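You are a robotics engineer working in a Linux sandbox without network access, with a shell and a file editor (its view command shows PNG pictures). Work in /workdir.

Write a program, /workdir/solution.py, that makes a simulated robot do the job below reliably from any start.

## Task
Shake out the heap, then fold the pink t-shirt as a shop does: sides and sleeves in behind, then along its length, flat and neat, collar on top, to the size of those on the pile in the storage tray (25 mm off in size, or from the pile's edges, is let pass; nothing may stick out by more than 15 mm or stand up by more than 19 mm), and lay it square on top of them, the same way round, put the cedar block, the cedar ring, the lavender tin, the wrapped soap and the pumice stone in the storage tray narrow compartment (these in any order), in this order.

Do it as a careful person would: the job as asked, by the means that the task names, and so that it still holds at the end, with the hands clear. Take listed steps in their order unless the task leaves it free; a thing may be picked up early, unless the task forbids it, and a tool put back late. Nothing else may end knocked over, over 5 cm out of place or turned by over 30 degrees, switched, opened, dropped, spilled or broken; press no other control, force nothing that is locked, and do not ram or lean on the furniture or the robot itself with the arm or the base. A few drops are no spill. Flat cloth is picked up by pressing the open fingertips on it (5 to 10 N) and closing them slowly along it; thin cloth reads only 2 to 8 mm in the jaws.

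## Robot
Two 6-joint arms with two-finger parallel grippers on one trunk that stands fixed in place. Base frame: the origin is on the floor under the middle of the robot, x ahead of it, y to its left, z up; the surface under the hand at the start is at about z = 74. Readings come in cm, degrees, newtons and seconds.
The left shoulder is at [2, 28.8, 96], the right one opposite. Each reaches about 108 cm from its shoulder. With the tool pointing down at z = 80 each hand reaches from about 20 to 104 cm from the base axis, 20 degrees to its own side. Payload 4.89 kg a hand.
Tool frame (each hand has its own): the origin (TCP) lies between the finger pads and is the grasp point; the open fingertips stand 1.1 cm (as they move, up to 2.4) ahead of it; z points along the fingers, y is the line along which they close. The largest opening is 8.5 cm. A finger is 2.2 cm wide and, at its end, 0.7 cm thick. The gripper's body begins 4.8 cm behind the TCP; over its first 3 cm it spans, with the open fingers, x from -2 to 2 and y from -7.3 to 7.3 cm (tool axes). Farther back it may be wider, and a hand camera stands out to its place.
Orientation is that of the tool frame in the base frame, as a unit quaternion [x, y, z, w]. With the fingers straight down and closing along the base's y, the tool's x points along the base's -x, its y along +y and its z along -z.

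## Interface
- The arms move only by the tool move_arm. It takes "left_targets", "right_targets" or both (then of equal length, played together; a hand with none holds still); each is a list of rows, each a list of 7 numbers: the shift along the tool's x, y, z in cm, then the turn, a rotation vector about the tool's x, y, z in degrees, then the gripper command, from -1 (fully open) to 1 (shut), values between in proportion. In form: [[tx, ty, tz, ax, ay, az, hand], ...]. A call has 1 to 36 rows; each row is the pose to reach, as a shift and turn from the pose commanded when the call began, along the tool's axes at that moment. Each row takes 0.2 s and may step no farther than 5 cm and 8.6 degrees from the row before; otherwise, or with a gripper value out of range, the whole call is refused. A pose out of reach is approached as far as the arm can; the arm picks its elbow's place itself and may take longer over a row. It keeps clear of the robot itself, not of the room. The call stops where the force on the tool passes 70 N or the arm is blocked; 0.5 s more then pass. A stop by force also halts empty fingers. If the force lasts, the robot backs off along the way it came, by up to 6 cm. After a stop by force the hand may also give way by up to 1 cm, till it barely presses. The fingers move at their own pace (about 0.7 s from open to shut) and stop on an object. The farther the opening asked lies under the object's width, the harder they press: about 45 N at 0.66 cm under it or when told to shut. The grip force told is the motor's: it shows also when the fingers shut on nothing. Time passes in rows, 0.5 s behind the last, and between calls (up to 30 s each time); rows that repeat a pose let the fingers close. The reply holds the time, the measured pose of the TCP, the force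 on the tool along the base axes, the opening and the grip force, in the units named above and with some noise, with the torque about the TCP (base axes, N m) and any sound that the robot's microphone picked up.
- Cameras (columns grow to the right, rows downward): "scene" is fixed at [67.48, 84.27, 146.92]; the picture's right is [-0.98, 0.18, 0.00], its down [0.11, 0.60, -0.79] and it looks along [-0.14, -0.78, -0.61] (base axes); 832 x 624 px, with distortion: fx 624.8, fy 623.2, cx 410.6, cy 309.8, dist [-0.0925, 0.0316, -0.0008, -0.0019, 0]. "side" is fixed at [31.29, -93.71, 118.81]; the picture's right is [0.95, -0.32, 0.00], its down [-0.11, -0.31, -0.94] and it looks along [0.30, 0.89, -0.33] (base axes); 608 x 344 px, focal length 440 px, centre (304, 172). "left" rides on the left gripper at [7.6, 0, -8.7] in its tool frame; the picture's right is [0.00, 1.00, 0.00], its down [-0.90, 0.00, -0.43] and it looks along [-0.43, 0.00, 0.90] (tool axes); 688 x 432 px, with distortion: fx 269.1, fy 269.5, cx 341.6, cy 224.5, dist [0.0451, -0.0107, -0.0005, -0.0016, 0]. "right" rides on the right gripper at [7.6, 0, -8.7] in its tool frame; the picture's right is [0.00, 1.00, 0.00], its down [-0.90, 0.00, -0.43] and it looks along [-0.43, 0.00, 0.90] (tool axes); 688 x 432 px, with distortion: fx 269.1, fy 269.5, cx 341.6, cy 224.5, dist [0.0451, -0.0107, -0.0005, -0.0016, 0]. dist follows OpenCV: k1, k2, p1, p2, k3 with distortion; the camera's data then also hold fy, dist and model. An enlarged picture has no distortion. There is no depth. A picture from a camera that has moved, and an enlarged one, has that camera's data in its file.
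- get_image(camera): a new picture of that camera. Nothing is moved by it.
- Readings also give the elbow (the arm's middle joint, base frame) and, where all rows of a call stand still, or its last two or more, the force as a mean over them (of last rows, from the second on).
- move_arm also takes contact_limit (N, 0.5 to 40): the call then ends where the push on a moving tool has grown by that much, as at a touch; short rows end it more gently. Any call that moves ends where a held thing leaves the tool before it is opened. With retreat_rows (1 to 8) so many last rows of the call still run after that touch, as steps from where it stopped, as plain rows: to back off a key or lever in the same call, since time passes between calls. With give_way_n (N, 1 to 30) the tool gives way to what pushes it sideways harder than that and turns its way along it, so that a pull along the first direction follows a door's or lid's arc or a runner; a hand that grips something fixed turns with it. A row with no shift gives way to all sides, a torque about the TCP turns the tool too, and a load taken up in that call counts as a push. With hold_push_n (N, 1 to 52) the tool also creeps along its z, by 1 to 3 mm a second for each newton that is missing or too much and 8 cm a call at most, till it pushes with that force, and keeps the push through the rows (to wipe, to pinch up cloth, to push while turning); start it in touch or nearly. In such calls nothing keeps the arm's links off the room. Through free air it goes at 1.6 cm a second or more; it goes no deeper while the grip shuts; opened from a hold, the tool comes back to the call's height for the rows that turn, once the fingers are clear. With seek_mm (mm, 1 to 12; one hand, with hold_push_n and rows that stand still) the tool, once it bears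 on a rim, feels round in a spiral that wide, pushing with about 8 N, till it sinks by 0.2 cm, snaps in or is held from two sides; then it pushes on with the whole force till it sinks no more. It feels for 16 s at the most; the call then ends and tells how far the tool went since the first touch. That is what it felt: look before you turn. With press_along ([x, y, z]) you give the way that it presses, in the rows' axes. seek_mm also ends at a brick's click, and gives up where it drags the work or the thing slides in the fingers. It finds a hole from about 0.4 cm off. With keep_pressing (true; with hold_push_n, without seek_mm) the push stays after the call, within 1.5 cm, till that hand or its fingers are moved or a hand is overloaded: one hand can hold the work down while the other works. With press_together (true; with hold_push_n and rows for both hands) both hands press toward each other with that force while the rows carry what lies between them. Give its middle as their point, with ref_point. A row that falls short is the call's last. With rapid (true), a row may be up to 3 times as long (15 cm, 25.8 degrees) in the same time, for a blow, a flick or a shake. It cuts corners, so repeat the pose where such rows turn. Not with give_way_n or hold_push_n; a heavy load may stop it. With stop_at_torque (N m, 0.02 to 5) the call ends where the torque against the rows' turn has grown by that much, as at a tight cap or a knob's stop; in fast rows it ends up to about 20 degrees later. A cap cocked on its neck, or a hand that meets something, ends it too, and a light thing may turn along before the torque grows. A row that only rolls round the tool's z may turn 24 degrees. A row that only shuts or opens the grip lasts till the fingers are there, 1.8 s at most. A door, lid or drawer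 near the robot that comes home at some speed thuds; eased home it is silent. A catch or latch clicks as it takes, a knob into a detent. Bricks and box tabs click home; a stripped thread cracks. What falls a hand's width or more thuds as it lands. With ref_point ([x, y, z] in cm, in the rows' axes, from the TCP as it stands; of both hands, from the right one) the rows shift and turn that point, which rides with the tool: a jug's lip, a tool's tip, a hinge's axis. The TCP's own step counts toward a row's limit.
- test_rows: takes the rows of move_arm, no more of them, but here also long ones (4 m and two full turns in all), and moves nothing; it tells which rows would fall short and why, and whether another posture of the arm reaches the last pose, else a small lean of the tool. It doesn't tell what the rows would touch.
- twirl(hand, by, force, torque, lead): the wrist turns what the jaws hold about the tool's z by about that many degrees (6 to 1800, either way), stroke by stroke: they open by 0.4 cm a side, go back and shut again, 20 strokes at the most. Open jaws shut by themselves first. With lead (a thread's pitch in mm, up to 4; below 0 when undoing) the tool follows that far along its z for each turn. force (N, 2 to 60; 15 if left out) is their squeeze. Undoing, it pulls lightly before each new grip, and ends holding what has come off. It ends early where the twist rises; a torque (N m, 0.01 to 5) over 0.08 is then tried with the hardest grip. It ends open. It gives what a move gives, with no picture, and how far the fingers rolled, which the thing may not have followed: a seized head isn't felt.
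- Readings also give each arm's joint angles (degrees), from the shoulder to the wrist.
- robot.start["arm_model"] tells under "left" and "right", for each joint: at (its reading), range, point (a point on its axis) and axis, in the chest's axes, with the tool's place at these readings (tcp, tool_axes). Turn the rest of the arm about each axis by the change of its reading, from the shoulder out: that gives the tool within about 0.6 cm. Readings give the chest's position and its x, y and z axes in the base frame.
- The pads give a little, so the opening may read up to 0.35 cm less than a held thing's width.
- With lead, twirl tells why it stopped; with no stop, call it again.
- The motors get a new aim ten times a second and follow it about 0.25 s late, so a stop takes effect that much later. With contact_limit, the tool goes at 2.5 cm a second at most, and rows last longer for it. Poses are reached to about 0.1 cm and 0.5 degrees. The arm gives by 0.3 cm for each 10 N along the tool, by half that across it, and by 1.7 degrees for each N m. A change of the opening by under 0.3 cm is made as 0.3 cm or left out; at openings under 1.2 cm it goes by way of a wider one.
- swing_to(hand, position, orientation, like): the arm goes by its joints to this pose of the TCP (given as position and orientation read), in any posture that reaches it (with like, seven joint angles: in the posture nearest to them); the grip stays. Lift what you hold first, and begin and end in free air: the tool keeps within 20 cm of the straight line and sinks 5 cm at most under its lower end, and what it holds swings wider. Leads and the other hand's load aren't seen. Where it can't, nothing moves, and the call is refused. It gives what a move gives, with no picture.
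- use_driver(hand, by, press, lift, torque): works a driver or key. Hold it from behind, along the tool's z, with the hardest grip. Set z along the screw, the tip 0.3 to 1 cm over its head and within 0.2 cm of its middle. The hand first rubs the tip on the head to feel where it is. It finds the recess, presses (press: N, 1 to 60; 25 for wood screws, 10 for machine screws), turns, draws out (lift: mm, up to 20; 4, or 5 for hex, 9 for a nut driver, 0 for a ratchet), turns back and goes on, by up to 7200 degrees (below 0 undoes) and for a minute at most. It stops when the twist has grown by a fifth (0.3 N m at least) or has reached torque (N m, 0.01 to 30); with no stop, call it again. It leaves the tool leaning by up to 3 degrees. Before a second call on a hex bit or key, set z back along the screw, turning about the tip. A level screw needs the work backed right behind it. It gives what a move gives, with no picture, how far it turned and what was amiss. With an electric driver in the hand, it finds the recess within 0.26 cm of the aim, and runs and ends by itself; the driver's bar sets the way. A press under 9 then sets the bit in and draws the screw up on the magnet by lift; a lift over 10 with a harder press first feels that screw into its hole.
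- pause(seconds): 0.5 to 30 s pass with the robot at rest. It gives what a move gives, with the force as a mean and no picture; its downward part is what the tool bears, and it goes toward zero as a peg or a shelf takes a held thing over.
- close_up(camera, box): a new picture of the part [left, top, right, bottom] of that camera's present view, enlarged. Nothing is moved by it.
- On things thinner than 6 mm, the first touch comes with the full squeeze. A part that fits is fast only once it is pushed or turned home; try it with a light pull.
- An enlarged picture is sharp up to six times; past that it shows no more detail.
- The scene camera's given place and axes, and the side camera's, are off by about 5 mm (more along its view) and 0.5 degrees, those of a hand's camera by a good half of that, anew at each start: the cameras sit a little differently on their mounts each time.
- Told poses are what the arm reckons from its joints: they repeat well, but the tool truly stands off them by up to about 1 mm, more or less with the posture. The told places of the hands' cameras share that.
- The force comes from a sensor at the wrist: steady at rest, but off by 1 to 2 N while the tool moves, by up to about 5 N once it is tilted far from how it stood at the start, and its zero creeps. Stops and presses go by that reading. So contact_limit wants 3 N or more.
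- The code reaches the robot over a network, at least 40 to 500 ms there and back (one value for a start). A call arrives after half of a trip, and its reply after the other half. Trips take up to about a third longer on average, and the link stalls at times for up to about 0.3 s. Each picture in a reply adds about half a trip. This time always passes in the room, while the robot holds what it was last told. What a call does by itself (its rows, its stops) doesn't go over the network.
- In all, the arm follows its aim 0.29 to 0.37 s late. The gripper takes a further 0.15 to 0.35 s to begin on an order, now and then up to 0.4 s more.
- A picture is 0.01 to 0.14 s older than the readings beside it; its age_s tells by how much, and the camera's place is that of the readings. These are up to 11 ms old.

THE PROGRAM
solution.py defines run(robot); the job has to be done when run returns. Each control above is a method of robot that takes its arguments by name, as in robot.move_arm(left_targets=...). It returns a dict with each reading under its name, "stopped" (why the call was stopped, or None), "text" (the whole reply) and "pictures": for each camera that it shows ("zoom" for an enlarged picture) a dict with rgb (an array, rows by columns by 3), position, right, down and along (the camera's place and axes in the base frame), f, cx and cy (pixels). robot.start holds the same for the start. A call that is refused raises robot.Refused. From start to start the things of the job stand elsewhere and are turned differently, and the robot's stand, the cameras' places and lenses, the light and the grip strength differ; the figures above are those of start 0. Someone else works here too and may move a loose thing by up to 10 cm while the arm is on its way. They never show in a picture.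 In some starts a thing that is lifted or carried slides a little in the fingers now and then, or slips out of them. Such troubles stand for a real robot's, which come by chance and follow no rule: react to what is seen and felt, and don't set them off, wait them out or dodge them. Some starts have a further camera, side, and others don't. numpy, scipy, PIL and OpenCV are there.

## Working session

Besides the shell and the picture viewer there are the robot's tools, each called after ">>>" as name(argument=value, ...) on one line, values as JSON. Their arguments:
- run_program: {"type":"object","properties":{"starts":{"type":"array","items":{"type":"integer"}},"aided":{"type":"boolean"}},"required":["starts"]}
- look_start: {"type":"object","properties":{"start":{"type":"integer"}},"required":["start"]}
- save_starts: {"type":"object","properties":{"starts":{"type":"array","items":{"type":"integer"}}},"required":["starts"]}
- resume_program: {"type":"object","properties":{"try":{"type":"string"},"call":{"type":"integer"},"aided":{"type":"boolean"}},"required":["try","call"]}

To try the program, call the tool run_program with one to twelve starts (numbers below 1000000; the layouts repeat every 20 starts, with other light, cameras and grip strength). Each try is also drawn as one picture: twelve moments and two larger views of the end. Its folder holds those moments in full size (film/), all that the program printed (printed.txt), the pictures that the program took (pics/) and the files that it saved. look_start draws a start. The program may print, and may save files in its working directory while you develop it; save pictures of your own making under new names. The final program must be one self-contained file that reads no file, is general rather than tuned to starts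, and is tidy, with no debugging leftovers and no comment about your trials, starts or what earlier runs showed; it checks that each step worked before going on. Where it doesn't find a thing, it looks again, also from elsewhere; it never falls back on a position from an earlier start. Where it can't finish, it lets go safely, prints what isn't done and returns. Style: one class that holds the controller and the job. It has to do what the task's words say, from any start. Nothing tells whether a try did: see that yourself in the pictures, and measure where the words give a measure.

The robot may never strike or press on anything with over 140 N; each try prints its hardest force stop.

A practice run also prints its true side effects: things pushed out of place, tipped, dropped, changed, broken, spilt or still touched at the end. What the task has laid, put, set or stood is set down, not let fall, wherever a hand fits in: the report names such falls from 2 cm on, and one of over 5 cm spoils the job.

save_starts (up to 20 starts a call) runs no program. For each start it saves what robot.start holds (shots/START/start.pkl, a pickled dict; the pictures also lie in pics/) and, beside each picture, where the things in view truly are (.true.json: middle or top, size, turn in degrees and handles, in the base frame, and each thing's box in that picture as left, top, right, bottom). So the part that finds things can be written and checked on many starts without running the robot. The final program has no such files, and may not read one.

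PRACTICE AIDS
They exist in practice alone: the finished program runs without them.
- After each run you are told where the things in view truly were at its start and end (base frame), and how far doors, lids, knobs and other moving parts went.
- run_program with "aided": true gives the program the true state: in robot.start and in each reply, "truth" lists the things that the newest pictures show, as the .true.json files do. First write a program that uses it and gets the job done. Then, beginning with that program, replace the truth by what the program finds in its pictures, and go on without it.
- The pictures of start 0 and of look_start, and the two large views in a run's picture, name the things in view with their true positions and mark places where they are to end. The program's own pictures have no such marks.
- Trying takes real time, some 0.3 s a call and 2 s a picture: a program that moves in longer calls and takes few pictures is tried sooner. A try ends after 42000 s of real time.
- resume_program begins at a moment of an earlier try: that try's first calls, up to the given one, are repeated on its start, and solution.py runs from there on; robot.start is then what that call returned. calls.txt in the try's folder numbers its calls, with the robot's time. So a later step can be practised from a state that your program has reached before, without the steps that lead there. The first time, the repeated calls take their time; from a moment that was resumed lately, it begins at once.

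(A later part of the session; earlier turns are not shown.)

```bash
cd /workdir; sed -n 800,1171p dev/main.py
```

```text
        def at(x, height):
            return self.apart(end + x, span, height, yaws={**INWARD, "left": left_yaw})

        self.move({**{hand: self.raised(hand, 20) for hand in SIDE}, "pace": 6.0}, {**at(48, 68), "pace": 6.0},
                  *self.shake(at(48, 68)))
        span = self.stretch(8)
        self.move(at(57, 64), {"rows": 2}, at(52, 47), at(29, 26), at(6, 6), {**at(0, 1.5), "pace": 3.0})
        self.release(SIDE)

    @staticmethod
    def shoulder_line(across):
        return np.interp(across, (COLLAR[-1][1], SHOULDER[1]), (COLLAR[-1][0], SHOULDER[0]))

    def collar_to(self, across):
        """The outline from the nape to this far out on a shoulder, and the same leading in on the other side."""
        half = COLLAR + [(self.shoulder_line(across), across)]
        return half, [(along, -out) for along, out in half[:0:-1]]

    def fit_part(self, mask, points, line, side, anchor, guess, shift, turn):
        """Fit a part of the shirt's outline, mirrored where side is -1, whose point anchor lies near guess.

        Gives the place of the shirt as this part tells it (the middle of its hem), and the mean miss."""
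        line = (np.array(line) - anchor) * (1, side)
        place, misses = self.fit(mask, points, self.outline(line[::side]), np.array(guess), shift, turn)
        place[:2] = self.to_world(place, np.multiply(anchor, (-1, -side)))
        return place, np.minimum(np.abs(misses), 3).mean()

    def fit_collar(self, mask, points, nape, yaw):
        half, other_half = self.collar_to(12.0)
        return self.fit_part(mask, points, other_half + half, 1, NAPE, (*nape, yaw), 7.5, 16)

    def match_diagonal(self, mask, points):
        """If the shirt lies folded on its diagonal with both shoulders free: its place as they tell it."""
        cloth, line = points[mask], self.collar_to(18.0)[1] + COLLAR + SLEEVE
        fits = [self.fit_part(mask, points, line, side, SHOULDER,
                              (np.percentile(cloth[:, 0], 1), cloth[:, 1].mean(), 135.0 * side), 18, 28)
                for side in (1, -1)]
        place, miss = min(fits, key=lambda fit: fit[1])
        if miss > 0.68 or mask.sum() / 16 < 1600:
            return None
        return self.fit_collar(mask, points, self.to_world(place, NAPE), place[2])[0]

    def match_flat(self, mask, points):
        """If the shirt lies spread with its hem toward the tray: its place as the collar tells it, and its hem's offset."""
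        cloth, line = points[mask], self.collar_to(13.0)[1] + COLLAR + SLEEVE + SIDE_AND_HEM
        top = cloth[cloth[:, 1] > cloth[:, 1].max() - 3].mean(0)
        place, miss = self.fit_part(mask, points, line, -1, NAPE, (*top, 90.0), 9, 16)
        if miss > 1.0 or mask.sum() / 16 < 2400:
            return None
        local = self.to_local(place, cloth)
        along = local[np.abs(local[:, 1] + 13.0) < 0.5, 0]
        place[:2] = self.to_world(place, (along.max() - self.shoulder_line(13.0), 0))
        return place, self.shoulder_line(13.0) - np.ptp(along)

    def far_line(self, mask, points, place, hem, across):
        """The spots on the hem and on the shoulder at this distance from the centre line, on the far side."""
        spots = self.to_world(place, [(hem + 2.6, -across), (self.shoulder_line(across) - 2.6, -across)])
        return [self.inset(mask, points, spot) for spot in spots]

    def neckline(self, place, picture):
        """How plainly both edges of the deep front neckband show, on the far side."""
        rings = self.grid((-1.2, 3.5), (-1.0, 5.4), 0.1)
        arcs = (rings[..., :1] + (7.7, 6.5)) * np.moveaxis(self.heading(180 + 10 * rings[..., 1]), 0, -1)
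        scores = []
        for centre in self.grid((64.9, 68.2), (-1.6, 1.7), 0.4).reshape(-1, 2):
            light = self.tones([picture], self.to_world(place, arcs + centre), TABLE + 0.4)[..., 2]
            sectors = cv2.resize(np.nan_to_num(light), (4, len(light)), interpolation=cv2.INTER_AREA)
            dips = (sectors[:-14] + sectors[14:]) / 2 - sectors[7:-7]
            scores.append(np.sort([*dips[3:8].max(0), *dips[25:31].max(0)])[1])
        return max(scores)

    def shake_out(self):
        """Bring the shirt to lie flat and face up, its hem toward the tray; gives the ends of its far fold line."""
        while self.readings["clock"] < PATIENCE:
            mask, points, pictures = self.view_cloth()
            if flat := self.match_flat(mask, points):
                if self.neckline(flat[0], pictures["left"]) > 0.036:
                    return self.far_line(mask, points, *flat, (self.size[1] + LOOP) / 2)
                self.pinch_line(*self.far_line(mask, points, *flat, 20.5))
                self.lay_flat()
            elif (place := self.match_diagonal(mask, points)) is not None:
                self.shake_by_shoulders(place, mask, points)
                self.lay_flat(left_yaw=0.0)
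            else:
                if mask.sum() / 16 < 800:
                    hand = self.take_lowest(self.grab_heap(points[mask].mean(0)), bunched=True)
                else:
                    hand = self.grab_tip(mask, points)
                self.take_lowest(self.take_lowest(hand))
                self.lay_diagonal()
        raise RuntimeError("the shirt does not come to lie flat")

    # ---------------------------------------------------------------- folding

    def fold_first_side(self, hem, shoulder):
        """Let the shirt hang from its far fold line, and lay it down toward the robot: face down, the flap on top."""
        end, slack = self.near + 9.5, np.linalg.norm(hem - shoulder)

        def at(x, height, lean=0.0, span=slack + 3.2):
            return self.apart(end + x, span, height, lean)

        self.pinch_line(hem, shoulder)
        self.move({**{hand: self.raised(hand, 22) for hand in SIDE}, "pace": 6.0}, {**at(46, 56, 0, slack), "pace": 6.0},
                  {**at(50, 53), "pace": 2.5}, {"rows": 2})
        self.move({**at(45, 47), "pace": 3.0}, at(38, 35), at(8, 7.5, 20), {**at(3, 3, 20), "pace": 2.0},
                  {**at(0, 1.2, 20), "pace": GENTLE}, at(0, 1.2, 20, slack))
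        self.release(SIDE, 3.0)

    def fold_second_side(self, place, mask, points):
        """Carry the far hem corner and the far sleeve over onto the back, to leave a strip as wide as the pile."""
        stations, edges = self.long_edges(place, points[mask])
        slope, offset = np.polyfit(stations, edges[1], 1)
        if np.abs(edges[1] - offset - slope * stations).max() > 2:
            raise RuntimeError("the first side did not fold in cleanly")
        fold = np.array([*self.to_world(place, (0, offset - self.size[1])), place[2] + np.degrees(slope)])
        out, local = self.heading(fold[2] - 90), self.to_local(fold, points[mask])
        hem = local[np.abs(local[:, 1] + 3) < 1, 0].min()
        corner = local[np.abs(local[:, 0] - hem - 2.6) < 0.5, 1].min()
        tip = self.to_world(fold, (hem + SLEEVE[2][0], self.size[1] / 2 - SLEEVE[2][1]))
        by_sleeve, miss = self.fit_part(mask, points, SLEEVE, -1, SLEEVE[2], (*tip, fold[2]), 6, 16)
        if miss > 1.0 or not 4 < -corner < 15:
            raise RuntimeError("the second side does not lie flat")
        rims = {"left": self.to_world(by_sleeve, (52.0, -33.8)), "right": self.to_world(fold, (hem + 2.4, corner))}
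        yaws = {hand: INWARD[hand] + self.bearing(out) for hand in SIDE}
        depth = self.pinch_edge(lambda inside, lean: {
            hand: self.pose(hand, rims[hand] - out * inside, TABLE + 0.1, yaws[hand], -out * lean, level=True)
            for hand in SIDE}, 4.6, 0.28)

        def at(part, rise, lean, pull=0.7):
            """Poses at this part of each hand's own way from the fold line, and this part of it in height."""
            poses = {}
            for hand, rim in rims.items():
                flap = (rim - fold[:2]) @ out - depth
                spot = rim - out * (depth + flap * (1 - part) + LOOP * min(part, 0)) + (0, pull * SIDE[hand])
                poses[hand] = self.pose(hand, spot, TABLE + 1.5 + flap * rise, yaws[hand], out * lean)
            return poses

        self.move({**at(0.7, 0.4, 0), "pace": 2.5}, {**at(0.0, 0.7, 15), "pace": 2.5},
                  {**at(-0.7, 0.3, 30), "pace": 2.5}, {**at(-1.0, 0.0, 35), "pace": GENTLE}, at(-1.0, 0.0, 35, 0.0))
        self.release(SIDE, 3.0)

    def abreast(self, place, along, half, z, lean=0.0, level=False):
        """Poses side by side, this far along from a place, with the jaws along it and the fingers leaning that way."""
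        centre, across = self.to_world(place, (along, 0)), self.heading(place[2] - 90)
        x, y = centre + across * half
        aside = np.clip(0.9 * (-y - 20) + 1.5 * (38 - x) + 0.25 * max(lean * across[1] * -1, 0), 0, 28)
        apart = {"left": (-aside - 12 * across[0], -aside / 3), "right": (0, 0)}  # keeps the arms off each other
        return {hand: self.pose(hand, centre + across * half * SIDE[hand], z, place[2] - 90,
                                lean * self.heading(place[2]) + apart[hand], level) for hand in SIDE}

    def end_of(self, place, cloth, end):
        """The place of the middle of a folded shirt's hem (end -1) or shoulder line (1), and half a grip's span."""
        local = self.to_local(place, cloth) * (end, 1)
        across = local[np.abs(local[:, 0].max() - 9 - local[:, 0]) < 1.5, 1]
        middle, half = (across.min() + across.max()) / 2, np.ptp(across) / 2 - 3.2
        edge = local[np.abs(np.abs(local[:, 1] - middle) - half) < 0.5, 0].max()
        return np.array([*self.to_world(place, (end * edge, middle)), place[2]]), half

    def measure_folded(self, guess, length):
        """Look at the folded shirt; gives its place, its size, its mask and its grid."""
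        mask, points, _ = self.view_cloth()
        place, size = self.measure_fold(guess, points[mask])
        _, edges = self.long_edges(place, points[mask])
        if np.abs(edges[1] - edges[-1] - self.size[1]).max() > 6 or abs(size[0] - length) > 6:
            raise RuntimeError("the shirt did not fold to the pile's size")
        return place, size, mask, points

    def fold_hem(self, strip, size, mask, points):
        """Draw the strip to where both hands reach its collar end, and carry its hem over onto the shoulders."""
        hem, half = self.end_of(strip, points[mask], -1)
        top, _ = self.end_of(strip, points[mask], 1)
        top[:2] = self.to_world(top, (size[0] / 2 - self.to_local(strip, top)[0], 0))
        nape = self.to_world(top, (NAPE[0] - COLLAR[2][0], 0))
        before = self.to_world(self.fit_collar(mask, points, nape, strip[2])[0], NAPE)
        depth = self.pinch_edge(lambda inside, lean: self.abreast(hem, inside, half, TABLE + 0.2, lean, True), 5.0, 0.45)
        flap = size[0] - self.size[0] - depth
        drag = max(top[1] - max(self.near + 9.0, self.tray_edge + self.size[0] + 3.5), 0.0)
        crease = np.array([*self.to_world(hem, (depth + flap - drag, 0)), strip[2]])
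        half += 0.4
        self.move({**self.abreast(crease, drag - flap + 2.5, half, TABLE + 9), "pace": 2.5},
                  {**self.abreast(crease, 2.5 - flap, half, TABLE + 9), "pace": 3.0},
                  {**self.abreast(crease, -0.6 * flap, half, TABLE + 0.7 * flap), "pace": 3.0},
                  {**self.abreast(crease, -0.1 * flap, half, TABLE + 0.85 * flap), "pace": 3.0},
                  {**self.abreast(crease, 0.35 * flap, half, TABLE + 0.65 * flap), "pace": 3.0}, {"rows": 2})
        mask, points = self.cloth_in([self.photo("right")])
        after = before - drag * self.heading(strip[2])
        if mask is not None:
            collar, miss = self.fit_collar(mask, points, after, strip[2])
            after = self.to_world(collar, NAPE) if miss < 0.45 else after
        top[:2] += after - before
        end = flap - self.size[0] - 1.5 * LOOP
        lean = np.interp(top[1] - self.near, (9, 14), (-25, -15))
        self.move({**self.abreast(top, end - 7, half, TABLE + 8, lean + 5), "pace": 3.0},
                  {**self.abreast(top, end - 2, half, TABLE + 3.5, lean), "pace": 2.0},
                  {**self.abreast(top, end, half, TABLE + 2.0, lean), "pace": GENTLE})
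        self.release(SIDE, 3.0)

    def lay_on_pile(self, bundle, size, mask, points):
        """Pick the folded shirt up by its shoulders and hem, and lay it on the pile face up, its fold first."""
        edge, half = self.end_of(bundle, points[mask], 1)
        self.travel(**self.abreast(edge, -5, half, TABLE + 18))
        depth = self.pinch_edge(lambda inside, lean: self.abreast(edge, -inside, half, TABLE + 0.4, -lean, True), 8.0, 0.8)
        hang = self.to_local(bundle, edge)[0] - depth + size[0] / 2
        start = np.array([*self.to_world(edge, (-depth - 0.8 * hang, 0)), edge[2]])
        end = np.array([*self.to_world(self.pile, (-size[0] / 2, 0)), self.wrap(self.pile[2] + 180, 360, edge[2])])
        high, half = PILE_TOP + hang + 4, half + 0.3
        legs = [{**self.abreast(start, 0.6 * hang, half, TABLE + 0.4 * hang), "pace": 2.5},
                {**self.abreast(start, 0, half, high), "pace": 3.5}]
        for part in np.sin(np.linspace(0, np.pi / 2, 19)[1:]) ** 2:
            legs.append({**self.abreast(start + (end - start) * part, 0, half, high), "pace": 2 * SWIFT})
        self.move(*legs, {"rows": 3})
        legs = [{**self.abreast(end, 0, half, PILE_TOP + hang + 1), "pace": 2.0}]
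        for part in np.linspace(0, 1, 15)[1:]:
            z = PILE_TOP + hang + 1 - (hang - 1) * part
            legs.append(self.abreast(end, -hang * part, half, z, 25 * part))
        self.move(*legs)
        self.let_down(end, size[0], half)

    def let_down(self, end, length, half):
        self.release(SIDE, 4.0)
        self.smooth_collar(end, length, half)

    def smooth_collar(self, end, length, half, height=1.6, lean=-30):
        """Stroke along both shoulders with shut fingers, to roll out what the grip has curled back."""
        self.move({**self.abreast(end, 15 - length, half, PILE_TOP + 8, lean), "open": dict.fromkeys(SIDE, SHUT)},
                  {**self.abreast(end, 14 - length, half, PILE_TOP + height, lean), "pace": 2.0},
                  {**self.abreast(end, -length - 1, half, PILE_TOP + height, lean), "pace": GENTLE},
                  self.abreast(end, -length - 1, half, PILE_TOP + 12, lean))

    def leave_pile(self):
        self.move({"left": self.pose("left", (48, self.middle - 20), TABLE + 25, self.now("left")[3]), "pace": SWIFT},
                  {"left": self.rest("left"), "pace": SWIFT})

    def fold(self, hem, shoulder):
        """Fold the flat shirt, sides first; gives its place, its size, its mask and its grid."""
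        place = np.array([self.near + 21, self.middle, 90.0])
        self.fold_first_side(hem, shoulder)
        self.fold_second_side(place, *self.view_cloth()[:2])
        self.fold_hem(*self.measure_folded(place, COLLAR[2][0] + 1))
        return self.measure_folded(place, self.size[0])

    def do_shirt(self):
        while self.readings["clock"] < PATIENCE:
            try:
                folded = self.fold(*self.shake_out())
                self.find_tray()
                self.lay_on_pile(*folded)
                self.leave_pile()
                return True
            except RuntimeError as trouble:
                print("folding the shirt:", trouble)
                self.let_go()
        return False

    # ---------------------------------------------------------------- the small things

    @property
    def compartment(self):
        return np.array([*self.to_world(self.tray, (0, COMPARTMENT_OFFSET)), self.tray[2]])

    def spot_thing(self, name, picture, centre, reach):
        """The place of a thing within reach of centre, its yaw along its length, and the level that it stands on."""
        look, length, width, height = THINGS[name]
        cell = 0.12
        points = self.grid(centre[0] + np.array([-reach, reach]), centre[1] + np.array([-reach, reach]), cell)
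        tones = self.tones([picture], points, BOARD_TOP + height)
        likeness = self.likeness(tones, look) * (points[..., 0] > self.near + 1) * (points[..., 0] < self.far)
        window = self.grid((-40, 41), (-40, 41), 1) * cell

        def match(yaw):
            local = np.abs(self.to_local(np.array([0, 0, yaw]), window))
            beyond = (local - (length / 2, width / 2)).max(-1)
            if length == width:
                beyond = np.linalg.norm(local, axis=-1) - length / 2
            top = np.clip(0.5 - beyond / cell, 0, 1) * (beyond > -RING_WALL if "ring" in name else 1)
            rest = np.clip(0.5 - (beyond - 0.8) / cell, 0, 1) - top
            scores = cv2.filter2D(likeness, -1, top / top.sum() - rest / rest.sum(), borderType=cv2.BORDER_CONSTANT)
            return scores.max(), *points[np.unravel_index(scores.argmax(), scores.shape)], yaw

        best = match(0.0)
        if length != width:
            best = max(map(match, max(map(match, range(0, 180, 12)))[3] + np.arange(-7.5, 8, 1.5)))
        if best[0] < 0.55:
            return None
        place = np.array(best[1:])
        around = self.within(place, (length, width), points, 1.5) & ~self.within(place, (length, width), points, 0.5)
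        return place, BOARD_TOP if self.coloured(tones, "slate")[around].mean() > 0.3 else TABLE

    def look_at_thing(self, name, centre, height):
        self.travel(right=self.camera_over("right", centre, height, back=9.5))
        return self.spot_thing(name, self.photo("right"), centre, height - 15)

    def find_thing(self, name):
        """Search for a thing from above, then look at it closely."""
        beyond = self.to_world(self.tray, (TRAY_SIZE[0] / 2 + 10, 0))
        for centre in (beyond + [0, 4], beyond + [0, 22], beyond - [0, 16], self.compartment[:2], self.tray[:2]):
            seen = self.look_at_thing(name, centre, 38)
            seen = seen and self.look_at_thing(name, seen[0][:2], 24)
            if seen:
                return seen
        raise RuntimeError(f"the {name} is not found")

    def stowed(self, place):
        return self.within(self.compartment, COMPARTMENT_SIZE, place[:2], -1.2)

    def carry_thing(self, name, place, foot, slot, by_sides):
        """Take a thing by its ends or its sides, and set it down lengthwise in the compartment."""
        _, length, width, _ = THINGS[name]
        span, lengthwise = width if by_sides else length, self.compartment[2] + (0 if by_sides else 90)
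        yaw = lengthwise if length == width else self.wrap(place[2] + (0 if by_sides else 90), 180, 45)
        depth = 0.5 - self.drawn_in(span)

        def at(xy, height, angle=lengthwise):
            return {"right": self.pose("right", xy, height + depth, angle, level=True)}

        self.move({**at(place, foot + 5, yaw), "open": {"right": span + 1.8}, "pace": SWIFT}, {})
        self.move({**at(place, foot, yaw), "pace": 0.5}, contact_limit=8)
        self.move({"open": {"right": span - 0.45}}, {"rows": 2})
        if self.width("right") < span - 0.41 or self.readings["right_grip_force"] < 5:
            raise RuntimeError("the fingers did not get hold of it")
        clear = TRAY_RIM + 1.8
        entry = self.to_world(self.compartment, (COMPARTMENT_SIZE[0] / 2 + 7, 0))
        goal = self.to_world(self.compartment, (slot, 0))
        self.move({**at(place, clear, yaw), "pace": GENTLE}, {**at(entry, clear), "pace": 3.5},
                  {**at(goal, clear), "pace": 3.5}, {})
        if self.readings["right_grip_force"] < 5:
            raise RuntimeError("it has slipped out of the fingers")
        self.move({**at(goal, TRAY_FLOOR + 1.0), "pace": 0.5}, {**at(goal, TRAY_FLOOR - 0.1), "pace": 0.15},
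                  contact_limit=5, may_stop=True)
        self.move({"open": {"right": span + 0.7}}, {**at(goal, clear + 3), "pace": GENTLE})

    def stow(self, name, slot, by_sides=False):
        """One try at putting a thing in its slot; tells whether it is then seen in the compartment."""
        try:
            place, foot = self.find_thing(name)
            if self.stowed(place):
                return True
            self.carry_thing(name, place, foot, slot, by_sides)
            seen = self.look_at_thing(name, self.to_world(self.compartment, (slot, 0)), 26)
            return bool(seen) and self.stowed(seen[0])
        except RuntimeError as trouble:
            print(f"putting the {name} away:", trouble)
            self.move({"open": {"right": min(self.opening["right"] + 1.0, OPEN)}},
                      {"right": self.raised("right", 8), "pace": GENTLE}, may_stop=True)
            return False

    def do_things(self):
        """Give each thing a slot of its own in the compartment; gives the things that are not in it."""
        self.find_tray()
        lengths = np.array([thing[1] for thing in THINGS.values()])
        gap = (COMPARTMENT_SIZE[0] - lengths.sum()) / (len(THINGS) + 1)
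        slots = dict(zip(THINGS, np.cumsum(lengths + gap) - lengths / 2 - COMPARTMENT_SIZE[0] / 2))
        missing = list(THINGS)
        for by_sides in (False, False, True, False, True):
            missing = [name for name in missing if not self.stow(name, slots[name], by_sides)]
        return missing

    # ---------------------------------------------------------------- the job

    def run(self):
        self.survey()
        self.clear_tub()
        self.do_shirt()
        self.do_things()
        self.travel(right=self.rest("right"))
        if self.tub_home is not None:
            self.move_tub(self.tub_home)
        self.travel(left=self.rest("left"))


def run(robot):
    ShirtJob(robot).run()
```

```bash
cd /workdir; cat dev/wrap.py; echo ------; cat dev/x5.py; echo ------; cat dev/x7.py; echo -----; cat dev/lg.sh; cat dev/ed.py; ls runs
```

```text
# ======================================================================= development only
import time, json, traceback, builtins
_log = open("log.txt", "w")
_T0 = time.time()


def print(*a):
    builtins.print(*a, file=_log, flush=True)


def fmt(v):
        if "rgb" in v:
            return "pic"
        return "{" + " ".join(f"{k}:{fmt(x)}" for k, x in v.items() if k not in ("rgb", "tones")) [:200] + "}"
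    if isinstance(v, (list, tuple)):
        return "(" + " ".join(map(fmt, v)) + ")"
    if isinstance(v, np.ndarray):
        return "[" + " ".join(f"{x:.1f}" for x in v.ravel()) + "]" if v.size < 10 and v.dtype.kind in 'fi' else f"<{v.shape}>"
    if isinstance(v, (float, np.floating)):
        return f"{v:.3f}" if abs(v) < 0.3 else f"{v:.1f}"
    return str(v)


STARTS = np.array([[54.5, 13.38, 108.55], [61.09, 15.64, 110.04], [55.78, 5.69, 103.56], [57.25, 19.49, 106.69], [62.82, 15.59, 102.21], [54.45, 13.5, 106.48], [52.14, 20.66, 108.48], [55.82, 4.96, 106.48], [55.04, 10.57, 108.28], [55.0, 11.04, 104.44], [53.74, 16.17, 108.2], [55.04, 10.64, 108.45], [55.9, 4.27, 102.39], [55.35, 8.63, 102.94], [54.61, 12.3, 102.64], [56.49, 21.81, 109.39], [63.46, 25.85, 111.45], [55.75, 5.6, 106.07], [59.71, 21.68, 111.01], [56.08, 0.16, 107.53]])


class Dev(ShirtJob):
    def __init__(self, robot):
        super().__init__(robot)
        self.layout = int(np.linalg.norm(STARTS - robot.start["left_position"], axis=1).argmin())
        self.mock = robot.start.get("mock")
        self.calls = 0
        self.T = None

    def send(self, tracks, options):
        out = super().send(tracks, options)
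        self.calls += 1
        L = self.readings
        print(f"   {time.time()-_T0:.0f}s c{L['clock']:.1f} #{self.robot.n if self.mock else self.calls} n{len(next(iter(tracks.values())))} {fmt(options) if options else ''} {(out or '')[:70]}",
              *[f"| {h[0]} {fmt(self.now(h))} e{np.linalg.norm(self.now(h)[:3]-tracks[h][-1][:3]):.1f} F{fmt(np.array(L[h+'_wrist_force']))} w{L[h+'_gripper_width']} g{L[h+'_grip_force']:.0f}" for h in tracks],
              [l for l in L.get("text", "").split("\n") if "ound" in l] or "")
        self.note(L)
        return out

    def note(self, L):
        for t in L.get("truth") or []:
            if t["name"] == "pink t-shirt" and t != self.T:
                self.T = t
                print("        T", fmt([np.array(p) for p in t["own_corners"] + [t["neck"]]]), {k: v for k, v in t.items() if k not in ("own_corners", "neck", "name", "box", "corners")})

    def photo(self, hand):
        L = self.robot.get_image(camera=hand)
        self.calls += 1
        self.note(L)
        self.things = {t["name"]: t for t in L.get("truth") or []}
        print(f"   photo #{self.calls} {hand}")
        return dict(self.develop(L["pictures"][hand]), shut=hand in self.holding)

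    def zoom(self, hand, place, size, z):
        picture = self.photo(hand)
        u, v, _ = self.project(picture, self.to_world(place, self.corners(size)), z)
        box = [int(max(u.min(), 0)), int(max(v.min(), 0)), int(min(u.max(), 687)), int(min(v.max(), 431))]
        self.robot.close_up(camera=hand, box=box)
        self.calls += 1

    def snap(self, *cams):
        for c in cams:
            if not self.mock:
                try:
                    self.note(self.robot.get_image(camera=c))
                    self.calls += 1
                    if c in SIDE:
                        print(f"   photo #{self.calls} snap")
                except Exception:
                    pass

    def mock_flat(self, s=-1):
        c = self.robot.c
        c.x = np.c_[max(self.near + 5, 26) + 21 + s * -c.uv[:, 0], self.middle + s * (c.uv[:, 1] - 33), 74.3 + 0 * c.uv[:, 0]]
        c.v[:] = 0

    def check(self, name):
        pass


def traced(name):
    inner = getattr(Dev, name)
    static = isinstance(ShirtJob.__dict__.get(name), staticmethod)

    def outer(self, *a, **k):
        if name != "fit_part":
            print(f"> {name}", fmt(a), fmt(k) if k else "")
        self.check(name)
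        out = inner(*a, **k) if static else inner(self, *a, **k)
        if out is not None:
            print(f"< {name}", fmt(out), fmt(self.tub) if name == "read_tub" else "")
        if name.startswith("match_"):
            print("   area", a[0].sum() / 16)
        return out
    setattr(Dev, name, outer)


for _n in """survey find_tray find_tub read_tub move_tub view_cloth pinch release let_go grab_heap heap_top take_lowest stretch lay_diagonal lay_flat
 match_diagonal match_flat neckline grab_tip smooth_collar shake_by_shoulders pinch_line pinch_tip fold_first_side fold_second_side fit_part end_of measure_folded fold_hem measure_fold lay_on_pile spot_thing carry_thing stow""".split():
    if hasattr(Dev, _n):
        traced(_n)


def run(robot):
    job = Job(robot)
    try:
        job.run()
    except Exception as e:
        print(traceback.format_exc())
        builtins.print("EXC", repr(e)[:150])
    builtins.print(f"clock {job.readings['clock']:.0f} real {time.time()-_T0:.0f}")

------


class Job(Dev):
    swap = False

    def move(self, *legs, **k):
        out = super().move(*legs, **k)
        if self.holding and getattr(self, "filming", False):
            self.snap("scene", "side")
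        return out

    def view_cloth(self):
        out = super().view_cloth()
        self.snap("scene", "side")
        return out

    def abreast(self, place, along, half, z, lean=0.0, level=False):
        if not self.swap:
            return super().abreast(np.array([*place[:2], place[2] + 180]), -along, half, z, -lean, level)
        centre, across = self.to_world(place, (along, 0)), self.heading(place[2] - 90)
        x, y = centre + across * half
        aside = np.clip(0.9 * (-y - 20) + 1.5 * (38 - x), 0, 28)
        apart = {"left": (-aside - 8 * across[0], -aside / 3), "right": (12 * across[0], 0)}
        return {hand: self.pose(hand, centre + across * half * SIDE[hand], z, place[2] + 90,
                                lean * self.heading(place[2]) + apart[hand], level) for hand in SIDE}

    def measure_folded(self, guess, length):
        mask, points, _ = self.view_cloth()
        place, size = self.measure_fold(guess, points[mask])
        _, edges = self.long_edges(place, points[mask])
        print("   widths", np.round(edges[1] - edges[-1], 1))
        return place, size, mask, points

    def stereo(self, xy, size, z):
        for dy in (-7, 7):
            self.travel(right=self.camera_over("right", xy[:2] + [0, dy], 45, back=9.5))
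            self.enlarged("right", self.photo("right"), self.to_world(xy, self.corners(size)), z)

    def run(self):
        self.near, self.far, self.left_edge = 24.0, 104.0, 44.5
        self.pile, self.pile_size, self.tray = np.array([47.1, -54.6, -0.7]), np.array([35.7, 27.2]), np.array([47.5, -50.2, -1.8])
        self.tub = self.tub_home = np.array([91.9, 22.0, 180.0])
        if self.mock:
            self.mock_flat(); self.robot.tub = self.tub.copy()
        self.filming = True
        folded = self.fold(*self.shake_out())
        self.travel(left=self.rest("left"))
        self.stereo(folded[0], (44, 36), TABLE + 2)
        self.find_tray()
        self.swap = True
        self.lay_on_pile(*folded)
        self.stereo(self.pile, (44, 36), PILE_TOP + 2)
        self.snap("scene", "side")
------


class Enough(Exception):
    pass


class Job(Dev):
    filming = False
    flips = 0

    def check(self, name):
        if not self.mock and name in ("take_lowest", "lay_flat") and time.time() - _T0 > (6000 if name == "take_lowest" else 8200):
            raise Enough(name)

    def grab_heap(self, *a):
        hand = super().grab_heap(*a)
        if self.mock:
            self.robot.c.pin[hand] = tuple(v[:1] for v in self.robot.c.pin[hand])
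        return hand

    def lay_diagonal(self):
        super().lay_diagonal()
        if self.mock:
            self.mock_flat(1)

    def lay_flat(self, *a, **k):
        super().lay_flat(*a, **k)
        if self.mock:
            self.mock_flat(1)

    def neckline(self, *a):
        self.flips += 1
        out = super().neckline(*a)
        return float(self.flips > 1) if self.mock else out

    def move(self, *legs, **k):
        out = super().move(*legs, **k)
        if self.holding and self.filming:
            self.snap("scene")
        return out

    def view_cloth(self):
        out = super().view_cloth()
        self.snap("scene")
        return out

    def measure_folded(self, guess, length):
        mask, points, _ = self.view_cloth()
        place, size = self.measure_fold(guess, points[mask])
        _, edges = self.long_edges(place, points[mask])
        print("   widths", np.round(edges[1] - edges[-1], 1)[::2])
        if abs(size[0] - length) > 6 and not self.mock:
            raise RuntimeError("length")
        return place, size, mask, points

    def look(self, end):
        self.snap("left", "right", "scene", "side")

    def let_down(self, end, length, half):
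        key = (int(round((self.near - 3) / 5) * 5 + 3), int(round(self.left_edge / 5) * 5))
        kind = {(18, 60): 0, (28, 65): 1, (28, 50): 2, (23, 45): 3, (23, 65): 0, (28, 60): 1}.get(key, 0)
        print("   variant", kind)
        if kind == 1:
            self.holding.clear()
            self.move({**self.abreast(end, 9.5 - length, half, PILE_TOP + 2.0, -10), "open": dict.fromkeys(SIDE, 6.0), "rows": 4},
                      {**self.abreast(end, 9.5 - length, half, PILE_TOP + 1.0, -15), "pace": 0.5},
                      {**self.abreast(end, -length - 3, half, PILE_TOP + 1.0, -15), "pace": GENTLE},
                      self.abreast(end, -length - 3, half, PILE_TOP + 12, -15))
        else:
            self.release(SIDE, 4.0)
            self.look(end)
            self.smooth_collar(end, length, half - (2 if kind == 3 else 0), {0: 1.7, 2: 2.3, 3: 1.5}[kind])
        self.look(end)
        self.smooth_collar(end, length, half + 0.7, 1.3, -10)
        self.look(end)

    def stereo(self, xy, size, z):
        for dy in (-5, 5):
            self.travel(right=self.camera_over("right", xy[:2] + [0, dy], 52, back=9.5))
            self.zoom("right", xy, size, z)

    def run(self):
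        self.survey()
        print(self.near, self.far, self.left_edge, fmt(self.pile), fmt(self.pile_size), fmt(self.tray))
        self.clear_tub()
        self.filming = True
        builtins.print("shirt", self.do_shirt())
        self.filming = False
        self.stereo(self.pile, (44, 36), PILE_TOP + 2)
        self.snap("scene", "side")
        if not self.mock:
            builtins.print("missing", self.do_things())
        self.travel(right=self.rest("right"))
        self.move_tub(self.tub_home)
        self.travel(left=self.rest("left"))
-----
#!/bin/bash
# lg.sh RUNDIR [from-pattern]: compact log
awk -v p="${2:-.}" 'f||$0~p{f=1;print}' $1/log.txt | grep -v "photo #\|^< view_cloth\|^> view_cloth\|File \|~~\|\^\^" | awk '/^        T/{t=$0;next}{if(t)print t;t="";print}END{if(t)print t}' | sed -E "s/ +/ /g; s/\{'centre': [^]]*\], //; s/'//g; s/ e0\.[0-4]//g" | cut -c1-230
def edit(path):
    class E:
        def __init__(e): e.s=open(path).read()
        def between(e,a,b,new):
            i=e.s.index(a); j=e.s.index(b,i); e.s=e.s[:i]+new+e.s[j:]
        def rep(e,a,b):
            assert e.s.count(a)==1,(e.s.count(a),a); e.s=e.s.replace(a,b)
        def save(e): open(path,'w').write(e.s)
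    return E()
002_start0
003_start11
003_start13
003_start14
003_start15
003_start17
003_start18
003_start19
003_start2
003_start3
003_start4
003_start6
003_start7
004_start0
004_start10
004_start15
004_start3
004_start7
004_start8
005_start0
005_start1
005_start12
005_start19
005_start2
005_start5
006_start16
006_start27
006_start33
006_start4
006_start48
006_start9
007_start0
007_start1
007_start16
007_start19
007_start2
007_start9
008_start0
008_start1
008_start15
008_start2
008_start7
008_start9
009_start0
009_start1
009_start15
009_start2
009_start7
009_start9
010_start7
011_start7
012_start7
013_start7
014_start21
014_start22
014_start29
014_start35
014_start36
014_start39
015_start41
015_start42
015_start49
015_start55
015_start56
015_start59
```

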